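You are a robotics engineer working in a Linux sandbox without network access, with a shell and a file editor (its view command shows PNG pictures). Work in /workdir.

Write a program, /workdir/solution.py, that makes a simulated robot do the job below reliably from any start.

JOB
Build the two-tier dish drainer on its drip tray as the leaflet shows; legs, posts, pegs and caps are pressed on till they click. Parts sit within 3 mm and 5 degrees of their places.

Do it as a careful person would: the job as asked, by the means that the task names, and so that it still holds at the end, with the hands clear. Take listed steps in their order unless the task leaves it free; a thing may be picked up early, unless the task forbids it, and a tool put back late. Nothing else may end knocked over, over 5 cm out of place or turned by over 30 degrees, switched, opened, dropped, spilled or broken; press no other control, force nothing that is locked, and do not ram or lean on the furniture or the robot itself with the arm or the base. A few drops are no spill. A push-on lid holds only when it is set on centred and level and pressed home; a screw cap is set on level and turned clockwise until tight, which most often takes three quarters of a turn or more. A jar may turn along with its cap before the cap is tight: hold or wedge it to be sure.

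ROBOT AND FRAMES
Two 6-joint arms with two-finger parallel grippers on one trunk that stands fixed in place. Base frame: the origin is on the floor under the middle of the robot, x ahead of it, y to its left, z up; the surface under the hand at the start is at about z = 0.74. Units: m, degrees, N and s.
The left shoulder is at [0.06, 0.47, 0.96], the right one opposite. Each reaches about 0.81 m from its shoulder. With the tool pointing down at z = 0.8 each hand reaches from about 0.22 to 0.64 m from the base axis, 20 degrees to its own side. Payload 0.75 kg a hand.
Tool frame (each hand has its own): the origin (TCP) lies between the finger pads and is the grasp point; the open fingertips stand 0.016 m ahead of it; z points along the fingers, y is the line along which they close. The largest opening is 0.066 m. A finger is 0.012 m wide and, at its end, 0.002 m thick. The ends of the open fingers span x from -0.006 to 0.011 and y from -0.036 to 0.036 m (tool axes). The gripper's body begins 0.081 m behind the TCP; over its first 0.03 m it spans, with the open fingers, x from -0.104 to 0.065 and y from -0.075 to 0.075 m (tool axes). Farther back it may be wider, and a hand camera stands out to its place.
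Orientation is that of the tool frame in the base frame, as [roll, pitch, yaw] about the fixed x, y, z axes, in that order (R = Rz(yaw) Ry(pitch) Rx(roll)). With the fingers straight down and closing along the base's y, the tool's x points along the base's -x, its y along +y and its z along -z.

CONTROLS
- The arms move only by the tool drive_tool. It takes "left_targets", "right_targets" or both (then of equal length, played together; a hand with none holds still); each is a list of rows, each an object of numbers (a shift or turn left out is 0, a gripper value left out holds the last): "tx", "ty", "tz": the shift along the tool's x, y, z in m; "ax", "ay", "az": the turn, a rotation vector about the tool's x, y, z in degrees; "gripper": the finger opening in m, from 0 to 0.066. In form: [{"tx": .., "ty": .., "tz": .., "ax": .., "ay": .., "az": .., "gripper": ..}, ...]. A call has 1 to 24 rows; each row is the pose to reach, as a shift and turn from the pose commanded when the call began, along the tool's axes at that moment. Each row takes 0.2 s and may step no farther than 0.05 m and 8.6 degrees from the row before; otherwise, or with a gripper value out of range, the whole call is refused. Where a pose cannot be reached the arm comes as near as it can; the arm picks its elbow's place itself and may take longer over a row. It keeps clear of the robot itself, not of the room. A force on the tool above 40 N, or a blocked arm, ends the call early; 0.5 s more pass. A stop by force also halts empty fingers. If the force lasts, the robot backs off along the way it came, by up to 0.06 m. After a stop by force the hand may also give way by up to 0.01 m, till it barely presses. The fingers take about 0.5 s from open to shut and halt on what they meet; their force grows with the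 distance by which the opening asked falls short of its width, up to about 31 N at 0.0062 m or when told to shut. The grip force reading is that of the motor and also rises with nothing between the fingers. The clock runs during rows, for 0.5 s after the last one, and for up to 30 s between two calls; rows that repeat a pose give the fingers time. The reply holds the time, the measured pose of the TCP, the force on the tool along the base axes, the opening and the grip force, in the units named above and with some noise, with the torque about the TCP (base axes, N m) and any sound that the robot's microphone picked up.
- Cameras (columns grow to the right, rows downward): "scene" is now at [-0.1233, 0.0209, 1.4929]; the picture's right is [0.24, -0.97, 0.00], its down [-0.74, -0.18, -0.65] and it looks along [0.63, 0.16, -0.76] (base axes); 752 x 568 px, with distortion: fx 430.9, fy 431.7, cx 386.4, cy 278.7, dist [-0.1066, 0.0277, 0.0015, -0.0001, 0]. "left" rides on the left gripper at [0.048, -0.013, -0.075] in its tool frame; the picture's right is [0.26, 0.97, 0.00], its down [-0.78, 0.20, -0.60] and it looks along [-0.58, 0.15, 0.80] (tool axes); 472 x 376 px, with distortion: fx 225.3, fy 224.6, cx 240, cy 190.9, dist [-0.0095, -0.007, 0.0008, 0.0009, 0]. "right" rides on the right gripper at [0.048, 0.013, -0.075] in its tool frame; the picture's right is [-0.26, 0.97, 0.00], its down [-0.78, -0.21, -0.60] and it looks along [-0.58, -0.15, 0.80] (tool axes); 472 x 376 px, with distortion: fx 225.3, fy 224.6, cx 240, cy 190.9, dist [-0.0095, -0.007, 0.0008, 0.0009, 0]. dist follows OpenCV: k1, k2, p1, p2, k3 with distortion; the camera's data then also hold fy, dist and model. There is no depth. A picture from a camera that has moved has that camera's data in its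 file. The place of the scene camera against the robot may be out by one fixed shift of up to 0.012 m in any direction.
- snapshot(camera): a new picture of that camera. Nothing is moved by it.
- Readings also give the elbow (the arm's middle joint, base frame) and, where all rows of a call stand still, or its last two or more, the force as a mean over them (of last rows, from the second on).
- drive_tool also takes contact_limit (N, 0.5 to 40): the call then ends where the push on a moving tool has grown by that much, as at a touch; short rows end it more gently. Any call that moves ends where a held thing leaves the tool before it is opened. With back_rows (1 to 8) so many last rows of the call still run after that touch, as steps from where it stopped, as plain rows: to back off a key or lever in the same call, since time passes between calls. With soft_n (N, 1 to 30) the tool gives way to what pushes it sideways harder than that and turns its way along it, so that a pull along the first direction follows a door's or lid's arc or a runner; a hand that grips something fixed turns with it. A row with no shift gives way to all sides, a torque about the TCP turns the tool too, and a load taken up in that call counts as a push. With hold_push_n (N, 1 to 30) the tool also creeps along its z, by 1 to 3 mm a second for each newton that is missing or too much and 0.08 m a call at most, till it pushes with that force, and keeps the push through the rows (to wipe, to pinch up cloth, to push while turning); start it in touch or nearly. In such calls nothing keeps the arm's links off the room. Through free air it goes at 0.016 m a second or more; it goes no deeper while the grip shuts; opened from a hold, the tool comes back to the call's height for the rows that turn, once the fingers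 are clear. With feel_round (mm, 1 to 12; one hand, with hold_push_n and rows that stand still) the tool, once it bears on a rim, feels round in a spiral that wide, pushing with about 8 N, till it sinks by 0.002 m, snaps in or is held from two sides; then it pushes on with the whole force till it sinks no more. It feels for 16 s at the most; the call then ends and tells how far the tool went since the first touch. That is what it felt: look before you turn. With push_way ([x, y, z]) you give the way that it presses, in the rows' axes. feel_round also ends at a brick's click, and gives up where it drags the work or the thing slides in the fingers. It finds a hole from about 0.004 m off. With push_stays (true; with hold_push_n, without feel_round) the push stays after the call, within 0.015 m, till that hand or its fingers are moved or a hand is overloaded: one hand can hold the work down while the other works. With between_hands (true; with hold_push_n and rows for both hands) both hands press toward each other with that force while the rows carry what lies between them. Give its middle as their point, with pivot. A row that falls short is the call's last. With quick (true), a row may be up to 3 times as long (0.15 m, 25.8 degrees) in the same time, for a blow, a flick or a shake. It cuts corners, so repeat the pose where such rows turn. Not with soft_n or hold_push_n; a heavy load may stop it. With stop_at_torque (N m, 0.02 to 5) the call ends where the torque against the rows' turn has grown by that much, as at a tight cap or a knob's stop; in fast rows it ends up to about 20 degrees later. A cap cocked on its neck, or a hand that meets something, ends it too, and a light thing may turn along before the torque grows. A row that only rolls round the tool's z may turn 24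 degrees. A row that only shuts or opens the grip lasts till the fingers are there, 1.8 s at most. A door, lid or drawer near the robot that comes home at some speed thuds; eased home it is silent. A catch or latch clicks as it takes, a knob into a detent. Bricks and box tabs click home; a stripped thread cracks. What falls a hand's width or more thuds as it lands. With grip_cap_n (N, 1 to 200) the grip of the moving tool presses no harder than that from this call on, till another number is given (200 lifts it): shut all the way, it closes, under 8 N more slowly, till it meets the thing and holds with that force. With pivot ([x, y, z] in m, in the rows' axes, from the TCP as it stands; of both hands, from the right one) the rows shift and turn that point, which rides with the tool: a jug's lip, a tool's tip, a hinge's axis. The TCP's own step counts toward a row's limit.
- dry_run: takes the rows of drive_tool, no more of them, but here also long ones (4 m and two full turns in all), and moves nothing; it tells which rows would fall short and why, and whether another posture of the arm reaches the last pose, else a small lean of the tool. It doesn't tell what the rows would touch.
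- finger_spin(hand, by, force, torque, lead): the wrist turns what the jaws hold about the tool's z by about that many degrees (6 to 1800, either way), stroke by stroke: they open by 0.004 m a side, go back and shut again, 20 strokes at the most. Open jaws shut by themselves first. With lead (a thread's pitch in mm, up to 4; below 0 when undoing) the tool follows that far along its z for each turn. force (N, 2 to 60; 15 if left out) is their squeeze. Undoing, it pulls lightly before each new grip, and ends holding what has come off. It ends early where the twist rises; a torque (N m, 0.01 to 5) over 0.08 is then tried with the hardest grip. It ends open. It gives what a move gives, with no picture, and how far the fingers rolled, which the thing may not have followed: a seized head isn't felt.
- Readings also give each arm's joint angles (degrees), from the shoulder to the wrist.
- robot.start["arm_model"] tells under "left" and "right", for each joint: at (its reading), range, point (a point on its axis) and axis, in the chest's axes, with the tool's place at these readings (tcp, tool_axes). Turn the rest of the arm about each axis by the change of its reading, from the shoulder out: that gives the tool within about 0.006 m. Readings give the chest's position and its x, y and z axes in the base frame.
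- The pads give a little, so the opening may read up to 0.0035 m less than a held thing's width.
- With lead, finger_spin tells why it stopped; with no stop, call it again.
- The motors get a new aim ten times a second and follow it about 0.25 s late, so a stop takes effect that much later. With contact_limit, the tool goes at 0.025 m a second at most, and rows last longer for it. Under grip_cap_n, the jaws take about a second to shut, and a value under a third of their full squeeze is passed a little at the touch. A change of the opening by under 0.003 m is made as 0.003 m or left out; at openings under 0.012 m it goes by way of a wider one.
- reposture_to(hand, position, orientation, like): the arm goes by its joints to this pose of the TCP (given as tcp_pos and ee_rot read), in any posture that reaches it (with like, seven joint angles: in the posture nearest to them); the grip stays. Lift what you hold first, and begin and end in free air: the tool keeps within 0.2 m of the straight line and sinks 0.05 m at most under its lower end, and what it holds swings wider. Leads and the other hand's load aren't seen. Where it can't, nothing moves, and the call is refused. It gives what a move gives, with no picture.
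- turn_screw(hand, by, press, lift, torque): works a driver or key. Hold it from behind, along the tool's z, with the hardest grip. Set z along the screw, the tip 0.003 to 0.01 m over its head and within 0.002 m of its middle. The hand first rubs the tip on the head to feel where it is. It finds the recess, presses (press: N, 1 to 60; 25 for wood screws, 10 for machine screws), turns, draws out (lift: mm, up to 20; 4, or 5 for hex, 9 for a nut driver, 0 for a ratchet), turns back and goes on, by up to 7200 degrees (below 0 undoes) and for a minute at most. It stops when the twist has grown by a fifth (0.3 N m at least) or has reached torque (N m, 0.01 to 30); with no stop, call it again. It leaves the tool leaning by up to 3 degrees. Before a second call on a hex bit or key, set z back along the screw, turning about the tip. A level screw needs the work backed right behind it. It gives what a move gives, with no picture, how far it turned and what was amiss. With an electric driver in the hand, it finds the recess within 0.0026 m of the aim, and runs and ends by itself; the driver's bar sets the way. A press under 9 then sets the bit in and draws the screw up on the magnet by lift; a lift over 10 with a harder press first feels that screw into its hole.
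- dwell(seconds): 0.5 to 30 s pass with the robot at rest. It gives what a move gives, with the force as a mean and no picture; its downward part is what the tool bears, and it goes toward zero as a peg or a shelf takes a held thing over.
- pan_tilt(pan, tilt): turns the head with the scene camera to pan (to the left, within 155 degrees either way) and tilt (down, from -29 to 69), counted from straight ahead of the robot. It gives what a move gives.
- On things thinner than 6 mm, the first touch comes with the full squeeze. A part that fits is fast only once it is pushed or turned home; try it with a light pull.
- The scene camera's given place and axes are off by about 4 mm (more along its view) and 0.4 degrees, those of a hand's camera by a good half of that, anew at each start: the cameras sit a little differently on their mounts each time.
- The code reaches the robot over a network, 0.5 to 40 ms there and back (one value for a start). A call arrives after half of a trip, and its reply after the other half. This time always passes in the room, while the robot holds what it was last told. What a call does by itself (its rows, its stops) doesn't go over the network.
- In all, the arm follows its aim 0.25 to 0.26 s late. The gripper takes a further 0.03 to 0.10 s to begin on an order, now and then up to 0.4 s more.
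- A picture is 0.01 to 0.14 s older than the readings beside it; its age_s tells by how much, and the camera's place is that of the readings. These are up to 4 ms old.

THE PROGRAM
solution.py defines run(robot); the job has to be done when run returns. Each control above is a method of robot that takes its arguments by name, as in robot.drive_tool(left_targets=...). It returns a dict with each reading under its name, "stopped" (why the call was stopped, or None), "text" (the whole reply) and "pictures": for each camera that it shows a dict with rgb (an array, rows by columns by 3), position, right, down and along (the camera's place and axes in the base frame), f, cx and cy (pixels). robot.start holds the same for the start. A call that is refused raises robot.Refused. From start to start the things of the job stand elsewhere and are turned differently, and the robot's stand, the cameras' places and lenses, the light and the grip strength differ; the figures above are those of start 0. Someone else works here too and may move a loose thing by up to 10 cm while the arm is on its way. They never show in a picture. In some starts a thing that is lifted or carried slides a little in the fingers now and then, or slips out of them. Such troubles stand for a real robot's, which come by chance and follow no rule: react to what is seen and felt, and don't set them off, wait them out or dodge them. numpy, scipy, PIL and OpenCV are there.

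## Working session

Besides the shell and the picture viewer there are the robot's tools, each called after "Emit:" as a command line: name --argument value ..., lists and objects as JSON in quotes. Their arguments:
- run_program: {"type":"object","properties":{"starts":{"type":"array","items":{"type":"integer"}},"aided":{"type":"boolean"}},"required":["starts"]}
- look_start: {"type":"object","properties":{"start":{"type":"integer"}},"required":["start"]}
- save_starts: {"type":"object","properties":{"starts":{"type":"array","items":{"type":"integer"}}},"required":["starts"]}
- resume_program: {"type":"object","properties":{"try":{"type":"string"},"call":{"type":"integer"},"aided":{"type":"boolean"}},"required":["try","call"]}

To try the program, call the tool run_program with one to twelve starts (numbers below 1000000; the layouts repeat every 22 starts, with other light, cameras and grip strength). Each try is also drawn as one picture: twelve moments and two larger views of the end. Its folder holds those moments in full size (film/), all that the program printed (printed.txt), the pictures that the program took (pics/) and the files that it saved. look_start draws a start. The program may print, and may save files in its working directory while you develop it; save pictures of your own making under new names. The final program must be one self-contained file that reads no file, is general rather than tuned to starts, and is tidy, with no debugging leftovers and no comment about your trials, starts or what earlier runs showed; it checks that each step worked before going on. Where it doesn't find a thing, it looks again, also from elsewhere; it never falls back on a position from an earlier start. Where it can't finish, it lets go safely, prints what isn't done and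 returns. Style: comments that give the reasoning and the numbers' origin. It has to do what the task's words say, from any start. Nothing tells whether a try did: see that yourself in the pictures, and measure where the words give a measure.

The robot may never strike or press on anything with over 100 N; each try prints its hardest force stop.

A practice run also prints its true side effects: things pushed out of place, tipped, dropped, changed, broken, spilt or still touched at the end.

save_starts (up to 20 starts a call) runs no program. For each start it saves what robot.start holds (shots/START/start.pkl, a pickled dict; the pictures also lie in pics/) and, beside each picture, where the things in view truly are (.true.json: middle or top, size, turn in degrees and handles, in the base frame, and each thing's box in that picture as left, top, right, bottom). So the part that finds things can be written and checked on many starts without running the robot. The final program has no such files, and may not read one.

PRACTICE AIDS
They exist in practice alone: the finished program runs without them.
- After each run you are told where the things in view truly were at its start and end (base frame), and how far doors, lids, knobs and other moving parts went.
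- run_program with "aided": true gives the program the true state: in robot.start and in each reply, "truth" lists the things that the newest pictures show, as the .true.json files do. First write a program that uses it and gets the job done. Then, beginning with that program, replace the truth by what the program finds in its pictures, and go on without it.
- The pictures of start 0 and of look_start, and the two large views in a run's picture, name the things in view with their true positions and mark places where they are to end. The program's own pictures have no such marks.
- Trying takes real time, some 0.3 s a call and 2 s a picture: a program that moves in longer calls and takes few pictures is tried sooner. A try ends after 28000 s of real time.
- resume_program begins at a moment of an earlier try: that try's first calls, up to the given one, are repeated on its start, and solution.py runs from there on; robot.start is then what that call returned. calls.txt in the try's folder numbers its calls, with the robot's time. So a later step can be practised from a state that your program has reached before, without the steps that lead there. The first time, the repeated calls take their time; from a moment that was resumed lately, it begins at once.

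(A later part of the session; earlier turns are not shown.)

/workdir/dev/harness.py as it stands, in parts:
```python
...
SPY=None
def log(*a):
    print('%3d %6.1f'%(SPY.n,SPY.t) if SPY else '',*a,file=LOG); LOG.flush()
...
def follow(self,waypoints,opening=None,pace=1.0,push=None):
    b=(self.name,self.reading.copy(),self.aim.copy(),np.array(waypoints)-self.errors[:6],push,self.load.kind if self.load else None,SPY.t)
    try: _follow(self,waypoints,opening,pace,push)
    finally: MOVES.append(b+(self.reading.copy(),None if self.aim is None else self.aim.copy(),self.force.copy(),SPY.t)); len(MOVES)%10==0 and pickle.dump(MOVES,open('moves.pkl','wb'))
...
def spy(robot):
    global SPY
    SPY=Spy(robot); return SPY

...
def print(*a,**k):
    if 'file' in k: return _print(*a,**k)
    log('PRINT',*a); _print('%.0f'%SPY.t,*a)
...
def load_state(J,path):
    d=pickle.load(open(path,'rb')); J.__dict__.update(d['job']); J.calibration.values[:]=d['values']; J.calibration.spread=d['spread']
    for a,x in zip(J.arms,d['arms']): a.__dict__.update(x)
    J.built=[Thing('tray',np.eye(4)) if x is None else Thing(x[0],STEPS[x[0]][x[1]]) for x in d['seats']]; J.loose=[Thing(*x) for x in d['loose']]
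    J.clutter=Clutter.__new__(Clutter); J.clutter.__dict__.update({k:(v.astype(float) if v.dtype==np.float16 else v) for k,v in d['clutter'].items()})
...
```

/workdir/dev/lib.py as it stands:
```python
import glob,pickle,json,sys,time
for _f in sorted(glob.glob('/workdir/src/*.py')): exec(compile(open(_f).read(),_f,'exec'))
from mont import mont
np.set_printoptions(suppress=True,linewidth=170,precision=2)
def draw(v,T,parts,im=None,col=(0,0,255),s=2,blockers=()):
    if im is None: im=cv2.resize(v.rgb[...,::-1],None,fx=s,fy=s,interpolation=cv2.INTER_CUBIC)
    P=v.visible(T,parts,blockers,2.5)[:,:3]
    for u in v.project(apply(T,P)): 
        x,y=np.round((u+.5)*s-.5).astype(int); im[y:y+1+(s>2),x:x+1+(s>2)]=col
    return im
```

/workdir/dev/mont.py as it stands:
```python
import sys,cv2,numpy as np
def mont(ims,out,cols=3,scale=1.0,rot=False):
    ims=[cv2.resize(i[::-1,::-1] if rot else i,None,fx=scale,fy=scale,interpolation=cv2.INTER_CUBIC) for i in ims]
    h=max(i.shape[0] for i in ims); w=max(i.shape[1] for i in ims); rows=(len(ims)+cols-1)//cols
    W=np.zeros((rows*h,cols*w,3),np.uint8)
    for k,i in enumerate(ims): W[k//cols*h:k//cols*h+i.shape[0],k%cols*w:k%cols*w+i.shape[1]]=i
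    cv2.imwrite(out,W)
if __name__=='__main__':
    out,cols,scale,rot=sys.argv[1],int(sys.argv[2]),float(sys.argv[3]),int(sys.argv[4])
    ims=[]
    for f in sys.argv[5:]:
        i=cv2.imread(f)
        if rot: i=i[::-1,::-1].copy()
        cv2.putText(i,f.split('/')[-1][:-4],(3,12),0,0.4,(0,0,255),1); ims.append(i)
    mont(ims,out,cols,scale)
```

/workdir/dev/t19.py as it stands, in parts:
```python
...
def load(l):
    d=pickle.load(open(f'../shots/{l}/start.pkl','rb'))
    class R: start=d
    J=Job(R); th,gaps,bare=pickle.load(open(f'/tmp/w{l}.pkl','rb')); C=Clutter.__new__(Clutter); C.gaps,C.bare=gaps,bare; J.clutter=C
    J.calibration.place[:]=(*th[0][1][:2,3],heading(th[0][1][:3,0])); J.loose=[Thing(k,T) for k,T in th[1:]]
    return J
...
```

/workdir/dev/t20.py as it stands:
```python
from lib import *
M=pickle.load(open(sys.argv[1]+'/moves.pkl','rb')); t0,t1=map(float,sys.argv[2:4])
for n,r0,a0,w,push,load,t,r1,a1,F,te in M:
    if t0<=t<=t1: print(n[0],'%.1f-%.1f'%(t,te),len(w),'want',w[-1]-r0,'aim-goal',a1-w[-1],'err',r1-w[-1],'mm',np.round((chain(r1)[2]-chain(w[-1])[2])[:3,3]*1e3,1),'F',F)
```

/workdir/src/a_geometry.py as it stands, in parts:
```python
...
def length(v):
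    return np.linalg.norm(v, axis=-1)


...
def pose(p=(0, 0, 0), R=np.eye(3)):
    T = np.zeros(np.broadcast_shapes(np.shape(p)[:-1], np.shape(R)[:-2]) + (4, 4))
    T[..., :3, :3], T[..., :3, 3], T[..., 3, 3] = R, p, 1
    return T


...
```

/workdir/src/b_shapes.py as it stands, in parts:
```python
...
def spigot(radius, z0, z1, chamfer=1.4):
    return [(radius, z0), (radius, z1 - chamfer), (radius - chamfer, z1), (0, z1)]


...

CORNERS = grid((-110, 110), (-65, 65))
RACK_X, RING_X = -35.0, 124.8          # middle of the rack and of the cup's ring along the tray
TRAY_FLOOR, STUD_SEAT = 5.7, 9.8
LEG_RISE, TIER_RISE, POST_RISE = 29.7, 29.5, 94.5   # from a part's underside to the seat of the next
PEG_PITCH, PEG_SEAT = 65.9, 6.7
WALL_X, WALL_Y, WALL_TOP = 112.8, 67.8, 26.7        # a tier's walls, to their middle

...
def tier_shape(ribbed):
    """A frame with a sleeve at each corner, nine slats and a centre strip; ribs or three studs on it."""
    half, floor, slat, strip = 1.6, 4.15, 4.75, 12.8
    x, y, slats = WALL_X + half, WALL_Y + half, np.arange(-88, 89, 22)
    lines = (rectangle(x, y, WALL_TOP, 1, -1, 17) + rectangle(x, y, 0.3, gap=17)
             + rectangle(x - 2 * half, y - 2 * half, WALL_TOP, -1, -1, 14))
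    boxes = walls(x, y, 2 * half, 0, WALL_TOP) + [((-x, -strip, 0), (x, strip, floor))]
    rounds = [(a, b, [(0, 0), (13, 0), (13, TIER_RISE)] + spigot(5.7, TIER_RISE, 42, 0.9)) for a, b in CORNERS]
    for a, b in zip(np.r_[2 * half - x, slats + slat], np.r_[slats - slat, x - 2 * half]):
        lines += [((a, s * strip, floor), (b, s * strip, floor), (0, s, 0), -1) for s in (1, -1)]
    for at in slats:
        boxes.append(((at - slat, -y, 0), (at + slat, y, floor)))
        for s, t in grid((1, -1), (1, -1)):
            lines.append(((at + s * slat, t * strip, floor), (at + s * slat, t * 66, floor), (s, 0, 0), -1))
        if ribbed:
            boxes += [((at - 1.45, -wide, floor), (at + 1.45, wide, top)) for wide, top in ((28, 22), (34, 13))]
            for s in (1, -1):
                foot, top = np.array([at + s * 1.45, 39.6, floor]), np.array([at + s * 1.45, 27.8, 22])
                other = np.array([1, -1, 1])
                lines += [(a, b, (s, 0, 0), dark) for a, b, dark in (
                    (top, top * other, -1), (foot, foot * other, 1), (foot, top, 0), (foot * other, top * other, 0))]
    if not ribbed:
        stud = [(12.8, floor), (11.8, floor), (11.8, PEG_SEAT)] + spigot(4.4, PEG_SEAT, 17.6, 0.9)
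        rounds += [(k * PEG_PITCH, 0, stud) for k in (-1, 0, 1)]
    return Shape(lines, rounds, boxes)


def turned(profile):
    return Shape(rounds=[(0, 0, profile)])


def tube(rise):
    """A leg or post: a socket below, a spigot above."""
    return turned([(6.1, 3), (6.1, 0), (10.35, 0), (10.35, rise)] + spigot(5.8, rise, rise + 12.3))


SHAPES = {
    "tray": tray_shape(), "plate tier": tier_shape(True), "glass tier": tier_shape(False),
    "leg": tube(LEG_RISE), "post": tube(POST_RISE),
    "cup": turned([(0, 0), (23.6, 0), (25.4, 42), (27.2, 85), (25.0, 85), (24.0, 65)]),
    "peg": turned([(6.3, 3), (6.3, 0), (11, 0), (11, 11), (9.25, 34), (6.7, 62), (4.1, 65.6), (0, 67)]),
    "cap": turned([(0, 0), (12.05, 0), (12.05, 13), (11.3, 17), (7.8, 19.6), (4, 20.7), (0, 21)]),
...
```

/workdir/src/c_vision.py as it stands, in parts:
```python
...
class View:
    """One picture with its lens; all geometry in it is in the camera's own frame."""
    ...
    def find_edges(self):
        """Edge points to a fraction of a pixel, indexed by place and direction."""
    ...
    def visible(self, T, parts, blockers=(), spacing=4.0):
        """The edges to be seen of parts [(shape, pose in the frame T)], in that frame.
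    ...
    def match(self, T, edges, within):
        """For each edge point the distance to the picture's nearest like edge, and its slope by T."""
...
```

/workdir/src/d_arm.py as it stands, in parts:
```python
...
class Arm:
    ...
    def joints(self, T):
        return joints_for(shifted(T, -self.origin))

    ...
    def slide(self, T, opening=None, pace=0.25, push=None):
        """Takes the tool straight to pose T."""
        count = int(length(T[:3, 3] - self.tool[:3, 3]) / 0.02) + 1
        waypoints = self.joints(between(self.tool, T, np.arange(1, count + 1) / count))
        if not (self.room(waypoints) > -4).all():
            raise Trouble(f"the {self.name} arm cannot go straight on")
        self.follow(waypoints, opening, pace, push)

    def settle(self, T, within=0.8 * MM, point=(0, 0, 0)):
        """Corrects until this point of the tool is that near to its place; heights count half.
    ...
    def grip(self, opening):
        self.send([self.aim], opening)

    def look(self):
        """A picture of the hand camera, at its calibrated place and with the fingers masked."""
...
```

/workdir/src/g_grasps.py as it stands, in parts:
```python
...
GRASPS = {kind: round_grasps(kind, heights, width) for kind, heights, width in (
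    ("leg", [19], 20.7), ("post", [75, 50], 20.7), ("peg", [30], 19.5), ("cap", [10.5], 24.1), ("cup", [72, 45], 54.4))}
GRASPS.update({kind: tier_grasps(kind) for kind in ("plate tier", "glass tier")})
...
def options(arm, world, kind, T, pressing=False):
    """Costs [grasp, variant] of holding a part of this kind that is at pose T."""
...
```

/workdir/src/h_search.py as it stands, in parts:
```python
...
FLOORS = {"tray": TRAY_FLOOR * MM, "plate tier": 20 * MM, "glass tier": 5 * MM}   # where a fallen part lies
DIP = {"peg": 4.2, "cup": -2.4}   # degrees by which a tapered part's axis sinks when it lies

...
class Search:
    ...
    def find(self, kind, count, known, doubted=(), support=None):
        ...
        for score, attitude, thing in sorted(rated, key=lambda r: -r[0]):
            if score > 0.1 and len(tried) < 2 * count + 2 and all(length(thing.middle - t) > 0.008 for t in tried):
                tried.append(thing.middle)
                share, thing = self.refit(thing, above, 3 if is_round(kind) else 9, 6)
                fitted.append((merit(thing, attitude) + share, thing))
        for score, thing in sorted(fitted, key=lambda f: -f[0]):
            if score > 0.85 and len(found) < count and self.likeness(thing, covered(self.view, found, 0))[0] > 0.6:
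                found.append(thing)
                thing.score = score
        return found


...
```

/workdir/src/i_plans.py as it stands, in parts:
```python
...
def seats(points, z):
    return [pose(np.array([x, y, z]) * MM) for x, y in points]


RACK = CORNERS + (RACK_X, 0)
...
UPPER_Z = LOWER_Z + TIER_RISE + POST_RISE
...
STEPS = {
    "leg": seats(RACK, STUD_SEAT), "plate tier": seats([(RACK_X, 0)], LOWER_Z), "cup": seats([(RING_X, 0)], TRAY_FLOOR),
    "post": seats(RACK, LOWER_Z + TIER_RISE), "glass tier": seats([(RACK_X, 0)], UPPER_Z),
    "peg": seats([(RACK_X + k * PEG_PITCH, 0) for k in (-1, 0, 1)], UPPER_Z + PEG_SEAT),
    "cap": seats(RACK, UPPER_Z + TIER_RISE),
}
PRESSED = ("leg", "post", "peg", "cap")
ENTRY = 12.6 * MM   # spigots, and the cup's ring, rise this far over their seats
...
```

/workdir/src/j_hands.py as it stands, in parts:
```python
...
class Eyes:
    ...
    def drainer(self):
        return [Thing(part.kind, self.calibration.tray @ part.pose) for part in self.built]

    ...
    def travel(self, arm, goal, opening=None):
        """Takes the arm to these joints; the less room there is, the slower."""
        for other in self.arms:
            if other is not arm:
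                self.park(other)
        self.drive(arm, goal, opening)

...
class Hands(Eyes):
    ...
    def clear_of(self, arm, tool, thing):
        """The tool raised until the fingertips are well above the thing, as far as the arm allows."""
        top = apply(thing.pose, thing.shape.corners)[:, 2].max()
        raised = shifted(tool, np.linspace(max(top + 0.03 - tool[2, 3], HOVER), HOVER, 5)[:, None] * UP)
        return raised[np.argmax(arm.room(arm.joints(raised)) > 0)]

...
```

View /tmp/m.png

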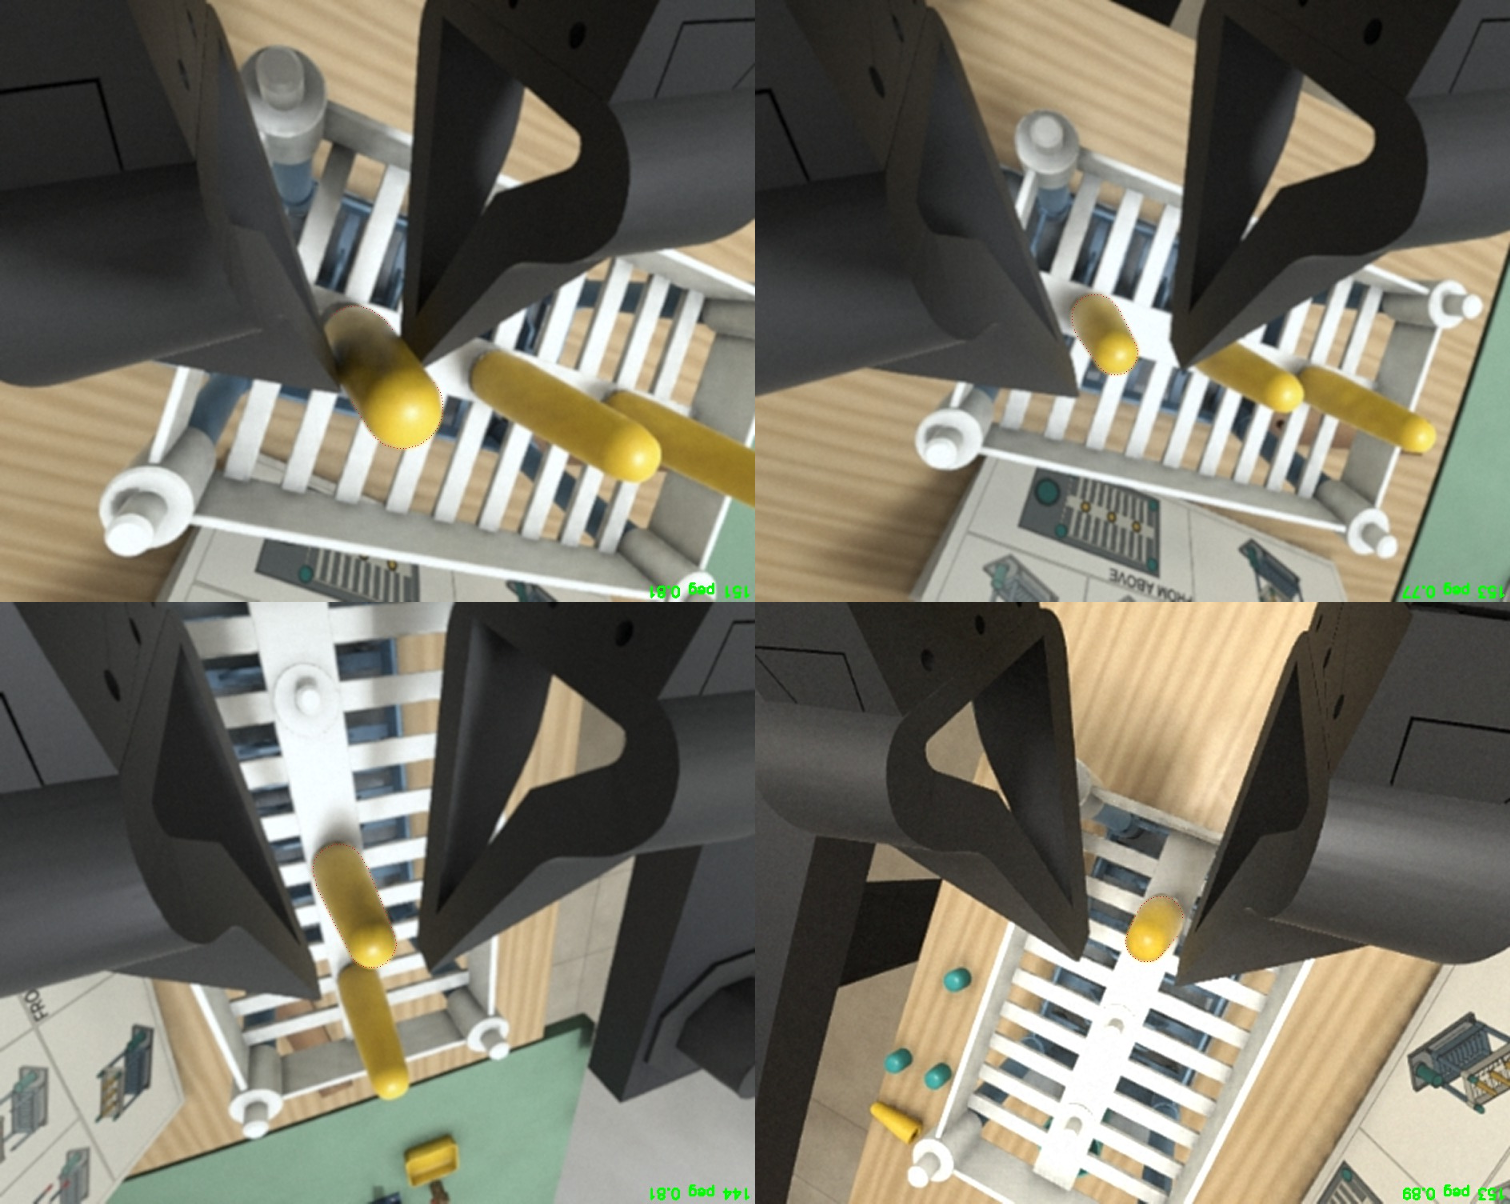

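```bash
cd /workdir/dev; cat > t22.py <<'E'
from lib import *
import re
np.seterr(all='ignore')
src=open('../src/b_shapes.py').read(); src=src[src.index('CORNERS = grid'):]
plans=open('../src/i_plans.py').read(); plans=plans[:plans.index('PRESSED =')]
P=dict(TR=30.3,PR=94.5,LR=29.7,PS=6.5,ST=42.3,WT=26.7,SR=13.,pr0=11.5,pz0=11.,pr1=7.1,pz1=61.,pl=68.,cr=12.05,cl=21.,cz=13.,sp=5.7,PP=65.9)
def build(p):
    s=src.replace('29.7, 29.5, 94.5','%f, %f, %f'%(p['LR'],p['TR'],p['PR'])).replace('65.9, 6.7','%f, %f'%(p['PP'],p['PS'])).replace('spigot(5.7, TIER_RISE, 42,','spigot(%f, TIER_RISE, %f,'%(p['sp'],p['ST'])).replace('67.8, 26.7','67.8, %f'%p['WT']).replace('(13, 0), (13, TIER_RISE)','(%f, 0), (%f, TIER_RISE)'%(p['SR'],p['SR']))
    h=p['pl']-p['pz1']; r=p['pr1']
    peg=[(4.7,3),(4.7,0),(p['pr0'],0),(p['pr0'],p['pz0']),((p['pr0']+r)/2,(p['pz0']+p['pz1'])/2),(r,p['pz1'])]+[(r*np.cos(a*DEG),p['pz1']+h*np.sin(a*DEG)) for a in (25,50,70,90)]
    s=re.sub(r'"peg": turned\(.*\),','"peg": turned(%s),'%[(float(a),float(b)) for a,b in peg],s)
    h=p['cl']-p['cz']; r=p['cr']
    s=re.sub(r'"cap": turned\(.*\),','"cap": turned(%s),'%[(0,0),(r,0),(r,p['cz']),(r*.938,p['cz']+h*.5),(r*.647,p['cz']+h*.825),(r/3,p['cz']+h*.96),(0,p['cl'])],s)
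    g=dict(globals()); exec(s,g); exec(plans,g); return g['SHAPES'],g['STEPS']
V=[]
for f in sorted(glob.glob('../runs/020_start66/fit*.pkl')+glob.glob('../runs/020_start74/fit*.pkl')+glob.glob('../runs/020_start76/fit*.pkl')):
    d=pickle.load(open(f,'rb'))
    if len(d['parts'])>=8 and d['pic']['rgb'].shape[1]<600:
        v=View(d['pic']); v.pose=d['pose']; v.free=d['free']; v.find_edges(); del v.near
        parts=[(k,None if k=='tray' else int(np.argmin([length((s-T)[:2,3]) for s in STEPS[k]]))) for k,T in d['parts']]
        V.append([v,parts,[(SHAPES[k],T) for k,T in d['blockers']],d['fit'],f])
V=[v for i,v in enumerate(V) if len(v[1])>=13 or i%3==0]
print(len(V),[len(v[1]) for v in V])
def score(p,only=None,store=False):
    SH,ST=build(p); tot=0;n=0
    for x in V:
        v,parts,bl,T,f=x
        if only and not any(k==only for k,_ in parts): continue
        ps=[(SH[k],np.eye(4) if i is None else ST[k][i]) for k,i in parts]
        if only:
            e=v.visible(T,[q for q,(k,_) in zip(ps,parts) if k==only],bl+[(s,T@w) for (s,w),(k,_) in zip(ps,parts) if k!=only and k!='glass tier'],2)
            if len(e)<10: continue
            sh=np.exp(-.5*(v.match(T,e,3)[0]/.8)**2).mean()
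        else:
            e=v.visible(T,ps,bl,4)
            if len(e)<200: continue
            T,_,sh=v.settle(T,e,(T,np.eye(6)*1e3),(2.5,2,1.6))
            if store: x[3]=T
        tot+=sh*len(e)**.5;n+=len(e)**.5
    return tot/n
print(score(P,store=True))
def tune(keys,only,step):
    for k in keys:
        st=step*(4 if k in('pz0','pz1','cz') else 1)
        s=[score({**P,k:P[k]+d*st},only) for d in(-1,0,1)]; c=s[0]+s[2]-2*s[1]
        P[k]+=st*float(np.clip((s[0]-s[2])/2/c,-1.5,1.5) if c<0 else np.sign(s[2]-s[0])); print(k,'%.2f'%P[k],np.round(s,3).tolist(),flush=True)
for r in range(2):
    tune(['TR','PR','ST','WT','SR','sp','LR'] if r==0 else ['TR','PR','ST','WT'],None,.5); print(score(P,store=True))
for r in range(3): tune(['pr0','pr1','pl','pz1','pz0','PP'],'peg',.3)
for r in range(2): tune(['cr','cl','cz'],'cap',.3)
print({k:round(v,2) for k,v in P.items()})
E
timeout 570 python3 t22.py 2>&1 | tail -45
```

```text
27 [8, 9, 11, 12, 13, 13, 14, 14, 15, 15, 16, 16, 17, 17, 18, 18, 9, 10, 12, 13, 13, 14, 14, 8, 9, 11, 12]
0.7003064772233184
TR 29.78 [0.704, 0.701, 0.694]
PR 95.25 [0.701, 0.704, 0.707]
ST 42.35 [0.707, 0.708, 0.707]
WT 26.77 [0.699, 0.708, 0.703]
SR 12.94 [0.697, 0.708, 0.689]
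sp 5.73 [0.704, 0.708, 0.705]
LR 30.45 [0.707, 0.708, 0.709]
0.7088431208800481
TR 29.70 [0.706, 0.709, 0.704]
PR 95.69 [0.706, 0.709, 0.71]
ST 42.31 [0.71, 0.71, 0.71]
WT 26.75 [0.703, 0.71, 0.702]
0.7104291635927988
pr0 11.18 [0.6, 0.579, 0.523]
pr1 7.55 [0.536, 0.599, 0.631]
pl 68.30 [0.628, 0.63, 0.639]
pz1 61.93 [0.626, 0.639, 0.642]
pz0 9.20 [0.647, 0.645, 0.641]
PP 65.72 [0.649, 0.646, 0.613]
pr0 11.14 [0.631, 0.653, 0.614]
pr1 7.48 [0.639, 0.657, 0.611]
pl 68.63 [0.648, 0.656, 0.659]
pz1 61.70 [0.647, 0.659, 0.633]
pz0 10.40 [0.657, 0.659, 0.663]
PP 65.74 [0.643, 0.663, 0.647]
pr0 11.13 [0.63, 0.663, 0.626]
pr1 7.45 [0.641, 0.662, 0.628]
pl 68.71 [0.655, 0.662, 0.66]
pz1 61.80 [0.644, 0.661, 0.649]
pz0 11.89 [0.657, 0.663, 0.666]
PP 65.73 [0.646, 0.665, 0.642]
cr 11.60 [0.589, 0.543, 0.481]
cl 21.30 [0.563, 0.581, 0.608]
cz 14.20 [0.548, 0.608, 0.673]
cr 11.57 [0.654, 0.673, 0.645]
cl 21.60 [0.651, 0.674, 0.706]
cz 16.00 [0.637, 0.706, 0.75]
{'TR': 29.7, 'PR': 95.69, 'LR': 30.45, 'PS': 6.5, 'ST': 42.31, 'WT': 26.75, 'SR': 12.94, 'pr0': 11.13, 'pz0': 11.89, 'pr1': 7.45, 'pz1': 61.8, 'pl': 68.71, 'cr': 11.57, 'cl': 21.6, 'cz': 16.0, 'sp': 5.73, 'PP': 65.73}
```

```bash
cd /workdir/dev; python3 - <<'E'
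import json,glob
S={}
for f in glob.glob('../shots/*/pics/*scene*.true.json'):
    d=json.load(open(f)); d=d if isinstance(d,list) else d.get('things',d)
    for t in d: S.setdefault(t['name'],set()).add(tuple(t['size']))
print(S)
E
python3 - <<'E'
s=open('t22.py').read()
s=s.replace("P=dict(TR=30.3,PR=94.5,LR=29.7,PS=6.5,ST=42.3,WT=26.7,SR=13.,pr0=11.5,pz0=11.,pr1=7.1,pz1=61.,pl=68.,cr=12.05,cl=21.,cz=13.,sp=5.7,PP=65.9)","P=dict(TR=29.9,PR=95.2,LR=30.2,PS=6.3,ST=42.3,WT=26.7,SR=13.,pr0=11.2,pz0=12.,pr1=7.45,pz1=61.7,pl=68.6,cr=11.7,cl=22.,cz=16.,sp=5.7,PP=65.8,cr1=11.5,ct=7.)")
s=s.replace("[(0,0),(r,0),(r,p['cz']),(r*.938,p['cz']+h*.5),(r*.647,p['cz']+h*.825),(r/3,p['cz']+h*.96),(0,p['cl'])]","[(0,0),(r,0),(p['cr1'],p['cz'])]+[(float(p['ct']+(p['cr1']-p['ct'])*np.cos(a*DEG)),float(p['cz']+h*np.sin(a*DEG))) for a in (30,60,90)]+[(0,p['cl'])]")
s=s[:s.index('for r in range(2):\n    tune')]+'''
for r in range(4): tune(['cz','cr','cr1','cl'],'cap',.3); tune(['ct'],'cap',1.5)
print({k:round(v,2) for k,v in P.items()})
'''
open('t22b.py','w').write(s)
E
timeout 500 python3 t22b.py 2>&1 | tail -11; grep "fit.* cap" ../runs/020_start66/log.txt | cut -c1-100 | head -24
```

```text
{'drip tray': {(0.33, 0.172, 0.022)}, 'cutlery cup': {(0.055, 0.054, 0.085)}, 'plate tier': {(0.246, 0.156, 0.042)}, 'glass tier': {(0.246, 0.156, 0.042)}, 'short leg': {(0.021, 0.021, 0.042)}, 'long post': {(0.021, 0.021, 0.107)}, 'corner cap': {(0.024, 0.024, 0.021)}}
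Traceback (most recent call last):
  File "/workdir/dev/t22b.py", line 41, in <module>
    print(score(P,store=True))
          ~~~~~^^^^^^^^^^^^^^
  File "/workdir/dev/t22b.py", line 25, in score
    SH,ST=build(p); tot=0;n=0
          ~~~~~^^^
  File "/workdir/dev/t22b.py", line 13, in build
    s=re.sub(r'"cap": turned\(.*\),','"cap": turned(%s),'%[(0,0),(r,0),(p['cr1'],p['cz'])]+[(float(p['ct']+(p['cr1']-p['ct'])*np.cos(a*DEG)),float(p['cz']+h*np.sin(a*DEG))) for a in (30,60,90)]+[(0,p['cl'])],s)
                                     ~~~~~~~~~~~~~~~~~~~~~~~~~~~~~~~~~~~~~~~~~~~~~~~~~~~~~^~~~~~~~~~~~~~~~~~~~~~~~~~~~~~~~~~~~~~~~~~~~~~~~~~~~~~~~~~~~~~~~~~~~~~~~~~~~~~~~~~~~~~~~~~~~~~~~~~~~~~~
TypeError: can only concatenate str (not "list") to str
537  966.9   fit 182 cap share 0.90 n 98 off [-1.  -0.5 -1.7 -0.2  0.   9.1] 0.1s
542  973.1   fit 183 cap share 0.92 n 57 off [ 0.1  0.2  1.3 -0.6  1.6  0. ] 0.1s
544  978.6   fit 184 cap share 0.97 n 57 off [ 0.1  0.   0.2 -0.4  0.9 -0. ] 0.1s
546  980.5   fit 186 cap share 0.90 n 55 off [-0.   0.1  0.1 -0.5  1.1 -0. ] 0.1s
556  994.5   fit 188 cap share 0.97 n 59 off [ 0.6  1.6 -1.1 -0.1  0.2  0. ] 0.1s
557  994.5   fit 189 cap share 0.60 n 1687 off [-0.1 -0.5  0.5 -0.5 -0.2 -0. ] 0.3s
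559 1002.8   fit 190 cap share 0.74 n 74 off [ 0.2 -0.4  0.4  0.  -0.  -4.1] 0.1s
566 1012.0   fit 191 cap share 0.77 n 77 off [ 0.2 -0.   1.1  1.7 -3.5  0. ] 0.1s
568 1017.4   fit 192 cap share 0.90 n 77 off [ 0.5  0.3 -0.6 -0.6  3.  -0. ] 0.1s
568 1017.4   fit 193 cap share 0.81 n 365 off [-0.1  2.4  0.3  0.5 -0.1 -0. ] 0.2s
570 1019.2   fit 194 cap share 0.90 n 77 off [ 0.6  0.1 -0.2  0.3 -1.3  0. ] 0.1s
570 1019.2   fit 195 cap share 0.77 n 400 off [-0.2  2.4  0.3  0.6 -0.1 -0.1] 0.2s
578 1029.3   fit 196 cap share 0.75 n 79 off [0.2 0.1 1.8 0.1 0.1 0. ] 0.1s
579 1029.3   fit 197 cap share 0.59 n 1331 off [ 0.5 -0.5  0.5 -0.3 -0.2 -0.1] 0.2s
581 1034.7   fit 198 cap share 0.91 n 61 off [ 0.5  0.2 -1.3 -0.1 -0.1 -3.3] 0.1s
586 1041.3   fit 199 cap share 0.96 n 55 off [-0.5  0.1  0.5 -0.8 -1.6 -0. ] 0.1s
588 1046.2   fit 200 cap share 0.94 n 55 off [-0.3 -0.1  0.3  0.6  1.2  0. ] 0.1s
588 1046.2   fit 201 cap share 0.63 n 1411 off [ 0.1 -0.1  0.3 -0.2  0.   0. ] 0.2s
590 1048.1   fit 202 cap share 0.95 n 54 off [ 0.3  0.  -0.2 -0.7 -1.4  0. ] 0.1s
590 1048.1   fit 203 cap share 0.65 n 1327 off [ 0.1 -0.4  0.1 -0.3  0.  -0. ] 0.2s
598 1057.7   fit 204 cap share 0.80 n 63 off [-0.1  0.2  0.9 -0.5  0.5 -0. ] 0.1s
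599 1057.7   fit 205 cap share 0.60 n 1636 off [ 0.1 -0.4  0.3 -0.3 -0.2  0. ] 0.2s
601 1063.3   fit 206 cap share 0.90 n 98 off [-0.4 -0.2 -1.5 -0.1  0.   5.3] 0.1s
609 1075.9   fit 207 cap share 0.97 n 54 off [-0.2  0.1  0.9 -1.4  1.  -0. ] 0.1s
```

```bash
cd /workdir; python3 - <<'E'
p='src/b_shapes.py'; s=open(p).read()
s=s.replace("TRAY_FLOOR, STUD_SEAT = 5.7, 9.8","TRAY_FLOOR, STUD_SEAT = 5.9, 10.0").replace("29.7, 29.5, 94.5 ","30.0, 29.9, 95.1 ").replace("65.9, 6.7","65.8, 6.4")
s=s.replace("spigot(5.7, TIER_RISE, 42, 0.9)","spigot(5.7, TIER_RISE, 42.2, 0.9)").replace("rise + 12.3","rise + 12.1")
s=s.replace('''turned([(6.3, 3), (6.3, 0), (11, 0), (11, 11), (9.25, 34), (6.7, 62), (4.1, 65.6), (0, 67)])''','''turned([(4.7, 3), (4.7, 0), (11.25, 0), (11.25, 12), (9.35, 37), (7.45, 61.7), (6.7, 64.6), (4.8, 67),
                   (2.5, 68.1), (0, 68.5)])''')
open(p,'w').write(s)
p='src/h_search.py'; s=open(p).read(); s=s.replace('"peg": 4.2','"peg": 4.5').replace("                thing.score = score\n",""); open(p,'w').write(s)
p='src/i_plans.py'; s=open(p).read(); s=s.replace('seats(RACK, UPPER_Z + TIER_RISE)','seats(RACK, UPPER_Z + TIER_RISE + 0.8)'); open(p,'w').write(s)
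p='src/g_grasps.py'; s=open(p).read(); s=s.replace('("peg", [30], 19.5)','("peg", [30], 20.2)'); open(p,'w').write(s)
E
cat > dev/e_peg.py <<'E'
exec(open('/workdir/dev/harness.py').read())
def run(robot):
    J=Job(spy(robot)); load_state(J,'/workdir/runs/020_start74/state436.pkl'); log(robot.start['time'])
    def pegs(w): log(w,[(t['centre'],t['tilt']) for t in SPY.truth if 'peg' in t['name']])
    a=[x for x in J.arms if abs(x.tool[1,3])<.5][0]
    a.look(); pegs('first'); T0=a.tool
    robot.dwell(seconds=5); a.look(); pegs('later')
    peg=J.drainer[-1]; log('seat',peg.middle); 
    # regrasp it at its nominal pose and press again
    J.built.pop(); w=J.world; g=GRASPS['peg']; c=options(a,w,'peg',peg.pose,True); k,v=np.unravel_index(np.argmin(c+g.costs[:,None]),c.shape); log('grasp',g.leans[k],c[k,v])
    tool=peg.pose@g.poses[k,v]; J.loose.append(peg); above=J.clear_of(a,tool,peg); J.travel(a,a.joints(above),0.03); a.look(); pegs('above')
    a.slide(tool); a.settle(tool,1*MM); a.grip(0); a.look(); pegs('closed')
    for f in (5,12,20):
        a.follow([a.joints(tool)],pace=.15,push=-f*UP); a.look(); pegs('push %d %s'%(f,a.force))
    a.follow([a.q],push=0*UP); a.grip(0.03); a.look(); pegs('open'); a.slide(above); a.look(); pegs('above')
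E
echo "exec(open('/workdir/dev/e_peg.py').read())" > solution.py; sed -n 430,440p runs/020_start74/calls.txt | cut -c1-120
```

```text
430 777.6 s drive_tool
431 779.0 s drive_tool
432 780.3 s drive_tool
433 781.4 s drive_tool
434 782.3 s drive_tool
435 784.4 s drive_tool
436 784.4 s snapshot
437 784.6 s snapshot
438 793.1 s drive_tool
439 796.0 s drive_tool
440 801.5 s drive_tool
```

Emit:
resume_program --try "runs/020_start74" --call 436 --aided true

```text
start 74: the program ran to its end; ended at 809 s after 20 calls; force stops 0; side effects: none; picture: runs/021_start74/film.png
truly, at the start (base frame, m): drip tray middle [0.513, 0.077, 0.751], turned -91.0 degrees; cutlery cup middle [0.576, -0.351, 0.783], turned -180.0 degrees; plate tier middle [0.44, 0.392, 0.761], turned -90.0 degrees; glass tier middle [0.397, -0.369, 0.761], turned 117.0 degrees; short leg middle [0.368, 0.024, 0.75], turned 4.0 degrees; long post middle [0.568, 0.467, 0.801], turned -83.0 degrees; corner cap middle [0.334, -0.188, 0.751], turned 3.0 degrees; short leg middle [0.3, 0.352, 0.75], turned 54.0 degrees; long post middle [0.575, 0.41, 0.801], turned -83.0 degrees; corner cap middle [0.282, -0.13, 0.751], turned 94.0 degrees; short leg middle [0.292, 0.14, 0.75], turned 94.0 degrees; long post middle [0.582, 0.352, 0.801], turned -83.0 degrees; corner cap middle [0.456, -0.135, 0.751], turned 147.0 degrees; short leg middle [0.317, 0.248, 0.75], turned -51.0 degrees; long post middle [0.588, 0.295, 0.801], turned -83.0 degrees; corner cap middle [0.365, 0.141, 0.751], turned -125.0 degrees
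truly, at the end (base frame, m): drip tray middle [0.512, 0.076, 0.751], turned -91.0 degrees; cutlery cup middle [0.509, -0.049, 0.789], turned 158.0 degrees; plate tier middle [0.513, 0.111, 0.801], turned -91.0 degrees; glass tier middle [0.513, 0.112, 0.926], turned -91.0 degrees; short leg middle [0.575, -0.001, 0.771], turned -121.0 degrees; long post middle [0.581, 0.22, 0.864], turned -84.0 degrees; corner cap middle [0.334, -0.188, 0.751], turned 3.0 degrees; short leg middle [0.45, 0.222, 0.771], turned -133.0 degrees; long post middle [0.575, 0.0, 0.864], turned -73.0 degrees; corner cap middle [0.282, -0.13, 0.751], turned 94.0 degrees; short leg middle [0.445, 0.002, 0.771], turned -100.0 degrees; long post middle [0.445, 0.003, 0.864], turned -155.0 degrees; corner cap middle [0.456, -0.135, 0.751], turned 147.0 degrees; short leg middle [0.58, 0.219, 0.771], turned -140.0 degrees; long post middle [0.451, 0.223, 0.864], turned -116.0 degrees; corner cap middle [0.365, 0.141, 0.751], turned -125.0 degrees
```

```bash
cd /workdir; cut -c1-220 runs/021_start74/log.txt; cat runs/020_start74/printed.txt | tail -3 | cut -c1-200; ls runs/020_start74 | grep -v -E "^fit|^state"; ls runs/020_start74/pics | tail -4
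```

```text
  0    0.0 784.4
  1    0.0 first [([0.514, 0.047, 0.946], 4)]
  2    0.0 later [([0.514, 0.047, 0.946], 4)]
  2    0.0 seat [0.5 0.  0.9]
  2    0.0 grasp 38.0 0.5938253630582021
  5  796.4 above [([0.514, 0.047, 0.946], 4)]
  8  799.2 closed [([0.512, 0.047, 0.946], 4)]
 10  801.4 push 5 [-1.8 -1.2 10. ] [([0.513, 0.047, 0.946], 4)]
 12  803.1 push 12 [-3.2 -3.4 18.6] [([0.513, 0.048, 0.946], 4)]
 14  804.9 push 20 [-4.2 -4.9 27.2] [([0.513, 0.048, 0.945], 4)]
 17  807.2 open [([0.513, 0.047, 0.946], 3)]
 19  809.3 above [([0.513, 0.047, 0.946], 3)]
SystemExit

835 built 14 of 18, cpu 84
calls.txt
film
film.png
log.txt
moves.pkl
pics
printed.txt
solution.py
493_right.json
493_right.png
498_right.json
498_right.png
```

```bash
cd /workdir/runs; for s in 66 69 72 74 76; do echo == $s; grep -v "  fit\|STATE\|stock\|Traceback\|File\|^    \|^$" 020_start$s/log.txt | grep -B3 "PRINT the" | sed 's/np.int32//g; s/np.int64//g; s/np.float64//g; s/array//; s/0.023, 0.023, 0.068//' | cut -c5-210 | grep -v "SEAT\|pressed\|push\|^$"; done
```

```text
== 66
 205.0 ===== PLAN 1s leg leg [349.6 308.1 750.4] axis [-0.9  0.3  0. ] [('left', (23), (52.0), [0.0, 0.0, 19.0], True, None)] [75.  65.   9.8]
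 213.8  loose [349.6 307.9 749.8] truth- (([-2.6,  0.1,  0.2]), 'tilt', 90, '')
 213.8 PRINT the left hand has no room
 222.5 ===== PLAN 1s leg leg [349.6 307.9 749.8] axis [-0.9  0.4  0. ] [('left', (17), (45.0), [0.0, 0.0, 19.0], True, None)] [75.  65.   9.8]
 232.4  loose [349.5 308.2 749.5] truth- (([-2.5, -0.2,  0.5]), 'tilt', 90, '')
 232.4 PRINT the left hand has no room
 799.0 ===== PLAN 1s peg peg [279.1 -99.5 749.3] axis [-1.   0.  -0.1] [('left', (31), (-66.0), [0.0, 0.0, 30.0], True, None)] [-35.    0.  170.2]
 805.2  loose [ 275.7 -102.8  751.6] truth- (([212.3, 381.8, 193.4]), 'tilt', 0, [])
 805.2 PRINT the left hand has no room
 929.1 PRINT the right arm cannot go straight on
== 69
 127.4  loose [ 640.9 -154.7  750.9] truth- None
 139.6  closed 19.6 off [-1.1 -0.1 -0.3  0.2 -0.1 -0.1] q [ 33.4  63.7  45.5 -21.7  49.3  46.9]
 141.5  load open 19.6 F 28 truth- None
 141.5 PRINT the right hand has no room
== 72
 450.5  load open 19.5 F 30 truth- (([0.2, 3.8, 0.6]), 'tilt', 90, '')
 457.9 ===== PLAN 2s post post [380.3  99.1 750.3] axis [-0.9 -0.5  0. ] [('right', (13), (-38.0), [0.0, 0.0, 75.0], True, None)] [75. 65. 69.]
 474.8  loose [392.7 109.4 751.1] truth- (([-12.7,  -4.4,  -0.1]), 'tilt', 90, '')
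 474.8 PRINT the right hand has no room
 828.4  closed 19.5 off [-0.   0.6 -0.  -0.1 -0.   0.2] q [  53.5   30.6  109.8  -18.8   42.6 -122.3]
 830.3  load open 19.5 F 30 truth- (([-0.8,  1.4, -4. ]), 'tilt', 95, [])
 833.2    [drive_tool] stopped in row 12 (right hand): the held thing left the tool; the commanded pose is now the measured one | stopped in row 12 (right hand): the held thing left the tool; the commanded 
 833.2 PRINT the right arm stopped: stopped in row 12 (right hand): the held thing left the tool; the commanded pose is now the measured one
== 74
 162.3 ===== PLAN 1s leg leg [288.7 139.1 750.4] axis [ 0.1 -1.   0. ] [('left', (26), (58.0), [0.0, 0.0, 19.0], True, None)] [75.  65.   9.8]
 168.5  loose [287.2 139.5 749.4] truth- (([4.8, 0.5, 0.6]), 'tilt', 90, '')
 168.5 PRINT the left hand has no room
 592.3 ===== PLAN 2s peg peg [314.4  35.4 749.4] axis [ 0.1  1.  -0.1] [('left', (25), (-52.0), [0.0, 0.0, 30.0], True, None)] [-100.9    0.   170.2]
 611.1  loose [312.7  37.2 750.4] truth- (([ 3.3, -1.2, -0.4]), 'tilt', 95, [])
 611.1 PRINT the left hand has no room
 619.5 ===== PLAN 1s peg peg [321.3 -59.9 749.4] axis [-0.9  0.5 -0.1] [('left', (16), (-42.0), [0.0, 0.0, 30.0], True, None)] [-100.9    0.   170.2]
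 631.0  loose [314.5 -59.2 750.5] truth- None
 631.0 PRINT the left hand has no room
 784.4 ===== PLAN 3s cap cap [ 279.9 -131.8  750.4] axis [-0.  0.  1.] [('left', (5), (24.0), [0.0, 0.0, 10.5], True, None)] [-145.   65.  193.]
 805.0  loose [ 279.6 -131.2  748.6] truth- (([2.4, 1.2, 2.4]), 'tilt', 0, '')
 805.0 PRINT the left hand has no room
 828.6  loose [ 277.4 -128.5  748.9] truth- (([ 4.6, -1.5,  2.1]), 'tilt', 0, '')
 832.9  closed 22.8 off [-0.5  0.5  0.9 -0.1 -0.1 -0.1] q [  53.    34.1  103.6   14.5   48.1 -124.8]
 834.8  load open 22.8 F 33 truth- (([ 2.8, -1. , -0.9]), 'tilt', 0, '')
 834.8 PRINT the right hand has no room
== 76
 232.2 ===== PLAN 1s leg leg [ 648.8 -192.7  750.4] axis [1.  0.1 0. ] [('right', (63), (-114.0), [0.0, 0.0, 19.0], True, ([351.0, -100.0, 750.0], [-1.0, 0.0, 0.0])), ('right', (16), (-42.0), [0.0, 0.0, 19.
 236.8  loose [ 647.8 -194.   749.5] truth- (([-1.8,  1. ,  0.5]), 'tilt', 90, '')
 236.8 PRINT the right hand has no room
 441.0  load open 19.8 F 23 truth- (([0.2, 0.3, 1.1]), 'tilt', 89, '')
 446.8 ===== PLAN 2s post post [379.2  97.9 750.3] axis [-0.9 -0.5  0. ] [('right', (13), (-38.0), [0.0, 0.0, 75.0], True, None)] [75. 65. 69.]
 464.0  loose [392.6 106.6 750.6] truth- (([-14.6,  -6.6,  -0.6]), 'tilt', 90, '')
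 464.0 PRINT the right hand has no room
 605.9 ===== PLAN 1s post post [392.6 106.6 750.6] axis [0.9 0.5 0. ] [('left', (28), (-58.0), [0.0, 0.0, 75.0], True, None)] [ 75. -65.  69.]
 612.3  loose [378.4 100.1 749.6] truth- (([-0.4, -0.1,  0.4]), 'tilt', 90, '')
 620.7  loose [378.7 100.3 749.2] truth- (([-0.7, -0.3,  0.8]), 'tilt', 90, '')
 620.7 PRINT the left hand has no room
 772.4 ===== PLAN 2s peg peg [ 425.  -357.   749.2] axis [ 0.9  0.5 -0.1] [('right', (33), (78.0), [0.0, 0.0, 30.0], True, None)] [ 30.9   0.  170.2]
 779.0  loose [ 422.8 -355.   751.4] truth- None
 779.0 PRINT the right hand has no room
 796.6  load open 19.6 F 22 truth- None
 804.0  load open 19.3 F 23 truth- None
 805.6  load open 19.3 F 23 truth- None
 821.0 PRINT the right arm does not come to its place
```

```bash
cd /workdir/runs; awk '$2>553 && $2<592' 020_start72/log.txt | grep -v "  fit" | cut -c5-150; cd ../dev; python3 t20.py ../runs/020_start76 805 830 | cut -c1-250
```

```text
 558.5  load open 19.5 F 30 truth- (array([ 0.4,  5.3, -0.1]), 'tilt', 0, '')
 560.1  load open 19.5 F 30 truth- (array([0.6, 6.5, 0.3]), 'tilt', 0, '')
 563.8    start at [-0.5 -0.6 13.1] axis [-0.1  0.2] F [-0.8  0.2  0.3] open 19.5
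 563.8   q [12.9 30.5 89.6 55.5 52.5 83.7]
 565.0    push None at [-1.2  1.6 13.2] axis [ 0.4 -0.5] F [-1.2 -1.4  4.8] open 19.5
 566.1    push 3.0 at [-1.2  1.7 13.1] axis [ 0.4 -0.4] F [0.1 0.  8.8] open 19.5
 567.5    push 6.0 at [-1.3  1.9 13. ] axis [ 0.5 -0.4] F [ 0.5 -1.4 12.8] open 19.5
 568.5    push 9.0 at [-1.5  2.  12.9] axis [ 0.6 -0.3] F [-0.4 -1.  17.1] open 19.5
 569.7    push 12.0 at [-1.5  1.9 13. ] axis [ 0.6 -0.2] F [ 0.5 -0.1 18.5] open 19.5
 571.0    push 16.0 at [-1.6  2.  12.9] axis [ 0.7 -0.2] F [-0.1  0.1 23.7] open 19.5
 572.3    push 20.0 at [-2.1  2.3 12.8] axis [ 0.8 -0.2] F [ 0.4  1.3 26.4] open 19.5
 573.6    push 25.0 at [-2.6  2.5 12.4] axis [ 0.8 -0.2] F [ 0.2  1.5 32.6] open 19.5
 574.9    push 30.0 at [-3.   1.7 12. ] axis [ 0.8 -0.1] F [ 1.2  1.5 35. ] open 19.5
 576.2    push -0.0 at [-3.5  1.5 12.4] axis [ 0.9 -0.1] F [-1.4 -0.1  1. ] open 19.5
 576.2  pressed False
 579.4  load open 19.5 F 30 truth- (array([-0.1,  5.3,  0.4]), 'tilt', 1, '')
 581.2  load open 19.5 F 31 truth- (array([-0.2,  5.7, -0.3]), 'tilt', 1, '')
 583.4    start at [ 0.3  0.1 13.4] axis [-0.1 -0.1] F [-2.9 -0.5  0.7] open 19.5
 583.4   q [12.7 30.3 90.2 56.1 52.1 82.4]
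 584.7    push None at [ 0.   2.  11.8] axis [ 0.1 -0.3] F [-0.6 -0.8  4.2] open 19.5
 585.8    push 3.0 at [ 1.5 -0.5  2.9] axis [-0.3  0.4] F [0.4 0.3 1.9] open 19.5
 587.3    push 6.0 at [0.4 0.  2.3] axis [0.3 0.3] F [-2.5 -1.9 13.4] open 19.5
 588.4    [drive_tool] None | heard: snap
 588.4    push 9.0 at [0.2 0.7 1.3] axis [0.6 0.3] F [-2.6 -2.3 15.3] open 19.5
 589.5    push -0.0 at [0.2 0.6 1.6] axis [0.6 0.3] F [0.3 0.4 0.4] open 19.5
 589.5  pressed True
r 805.6-807.5 3 want [ 0.    0.74 -0.38  0.38 -0.16 -0.1 ] aim-goal [ 0.15 -0.45 -1.02 -0.04 -0.12  0.3 ] err [ 0.01 -0.23 -0.24  0.19  0.37  0.14] mm [-0.3 -0.2  3. ] F [-2.8 -3.5  2.1]
r 807.5-809.4 3 want [-0.01  0.23  0.24 -0.19 -0.37 -0.14] aim-goal [-0.13 -0.33 -0.97 -0.41 -0.19 -0.32] err [-0.03 -0.17 -0.09 -0.1   0.15 -0.43] mm [ 0.4 -0.5  2.3] F [-3.8 -4.4  2.9]
r 809.4-811.4 3 want [ 0.03  0.17  0.09  0.1  -0.15  0.43] aim-goal [ 0.14 -0.26 -0.95 -0.06 -0.22  0.31] err [-0.18 -0.11 -0.32  0.29  0.18 -0.24] mm [ 1.  -0.7  2.2] F [-3.5 -4.4  3.5]
```

```bash
cd /workdir/runs; for s in 66 72 74 76; do grep -B2 " loose" 020_start$s/log.txt | awk '/fit/{k=$5; sh[n++]=$7"("$9")"; f=$4} /loose/{if(n==2) printf "%s#%s %s %s | ", k,f, sh[0], sh[1]; n=0} /^--/{n=0}'; echo; done; python3 -c "
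import pickle;d=pickle.load(open('../shots/0/start.pkl','rb'));print([j['range'] for j in d['arm_model']['right']['joints']] if 'joints' in d['arm_model']['right'] else d['arm_model']['right'])"
```

```text
peg#18 0.84(151) 0.48(73) | leg#23 0.93(109) 0.75(101) | leg#32 0.77(133) 0.56(149) | leg#36 0.80(133) 0.60(148) | leg#40 0.69(153) 0.58(143) | leg#45 0.79(137) 0.69(136) | leg#54 0.67(148) 0.54(138) | leg#59 0.80(135) 0.59(150) | leg#64 0.82(133) 0.59(147) | leg#73 0.79(140) 0.67(141) | peg#140 0.84(172) 0.46(102) | peg#142 0.85(172) 0.47(91) | peg#147 0.90(82) 0.32(153) | peg#156 0.80(93) 0.31(171) | peg#160 0.88(87) 0.33(156) | peg#165 0.81(85) 0.35(145) | peg#174 0.73(95) 0.33(173) | 
leg#18 0.84(112) 0.67(102) | leg#27 0.87(116) 0.71(116) | leg#36 0.79(147) 0.68(156) | leg#45 0.78(144) 0.64(151) | post#82 0.74(164) 0.70(162) | post#90 0.76(164) 0.69(162) | post#111 0.61(184) 0.72(182) | post#113 0.77(184) 0.71(185) | peg#130 0.82(109) 0.44(114) | peg#132 0.95(107) 0.45(124) | peg#141 0.78(184) 0.45(93) | peg#146 0.87(111) 0.38(129) | peg#148 0.94(105) 0.49(128) | 
leg#19 0.79(136) 0.56(154) | leg#28 0.83(107) 0.67(99) | leg#32 0.71(146) 0.69(154) | leg#41 0.81(142) 0.72(149) | leg#50 0.79(147) 0.70(155) | peg#121 0.45(106) 0.77(147) | peg#125 0.92(81) 0.33(163) | peg#129 0.86(86) 0.35(106) | peg#138 0.86(98) 0.37(130) | peg#147 0.90(79) 0.23(150) | 
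leg#18 0.82(140) 0.72(146) | leg#27 0.73(139) 0.69(147) | leg#36 0.79(138) 0.68(146) | leg#45 0.78(115) 0.64(102) | leg#49 0.79(100) 0.63(91) | leg#54 0.76(137) 0.71(142) | post#83 0.76(159) 0.74(157) | post#91 0.78(159) 0.61(171) | post#108 0.61(170) 0.70(171) | post#110 0.81(169) 0.62(177) | post#114 0.79(172) 0.70(177) | peg#139 0.76(101) 0.36(90) | peg#143 0.84(97) 0.23(155) | 
{'at': [54.84, 30.27, 0.0, 56.01, 0.08, 95.15, 54.44], 'range': [[-175.0, 175.0], [-104.0, 70.0], [0.0, 0.0], [2.0, 178.0], [-175.0, 175.0], [-105.0, 126.0], [-175.0, 175.0]], 'point': [[0.06, -0.47, -0.0481], [0.06, -0.47, 0.0], [0.06, -0.47, 0.0], [0.1767, -0.3043, 0.2291], [0.2916, -0.1411, 0.2421], [0.3491, -0.0596, 0.2485], [0.3474, -0.0616, 0.1438]], 'axis': [[0.0, 0.0, 1.0], [-0.8176, 0.5758, 0.0], [0.0, 0.0, 0.0], [-0.8176, 0.5758, 0.0], [0.5746, 0.8159, 0.0649], [-0.8176, 0.5757, 0.0013], [-0.0155, -0.0197, -0.9997]], 'slides': [False, False, False, False, False, False, False], 'tcp': [0.3461, -0.0635, 0.0489], 'tool_axes': [[-0.9999, -0.0063, 0.0148], [-0.0066, 0.9998, -0.0196], [-0.0147, -0.0197, -0.9997]]}
```

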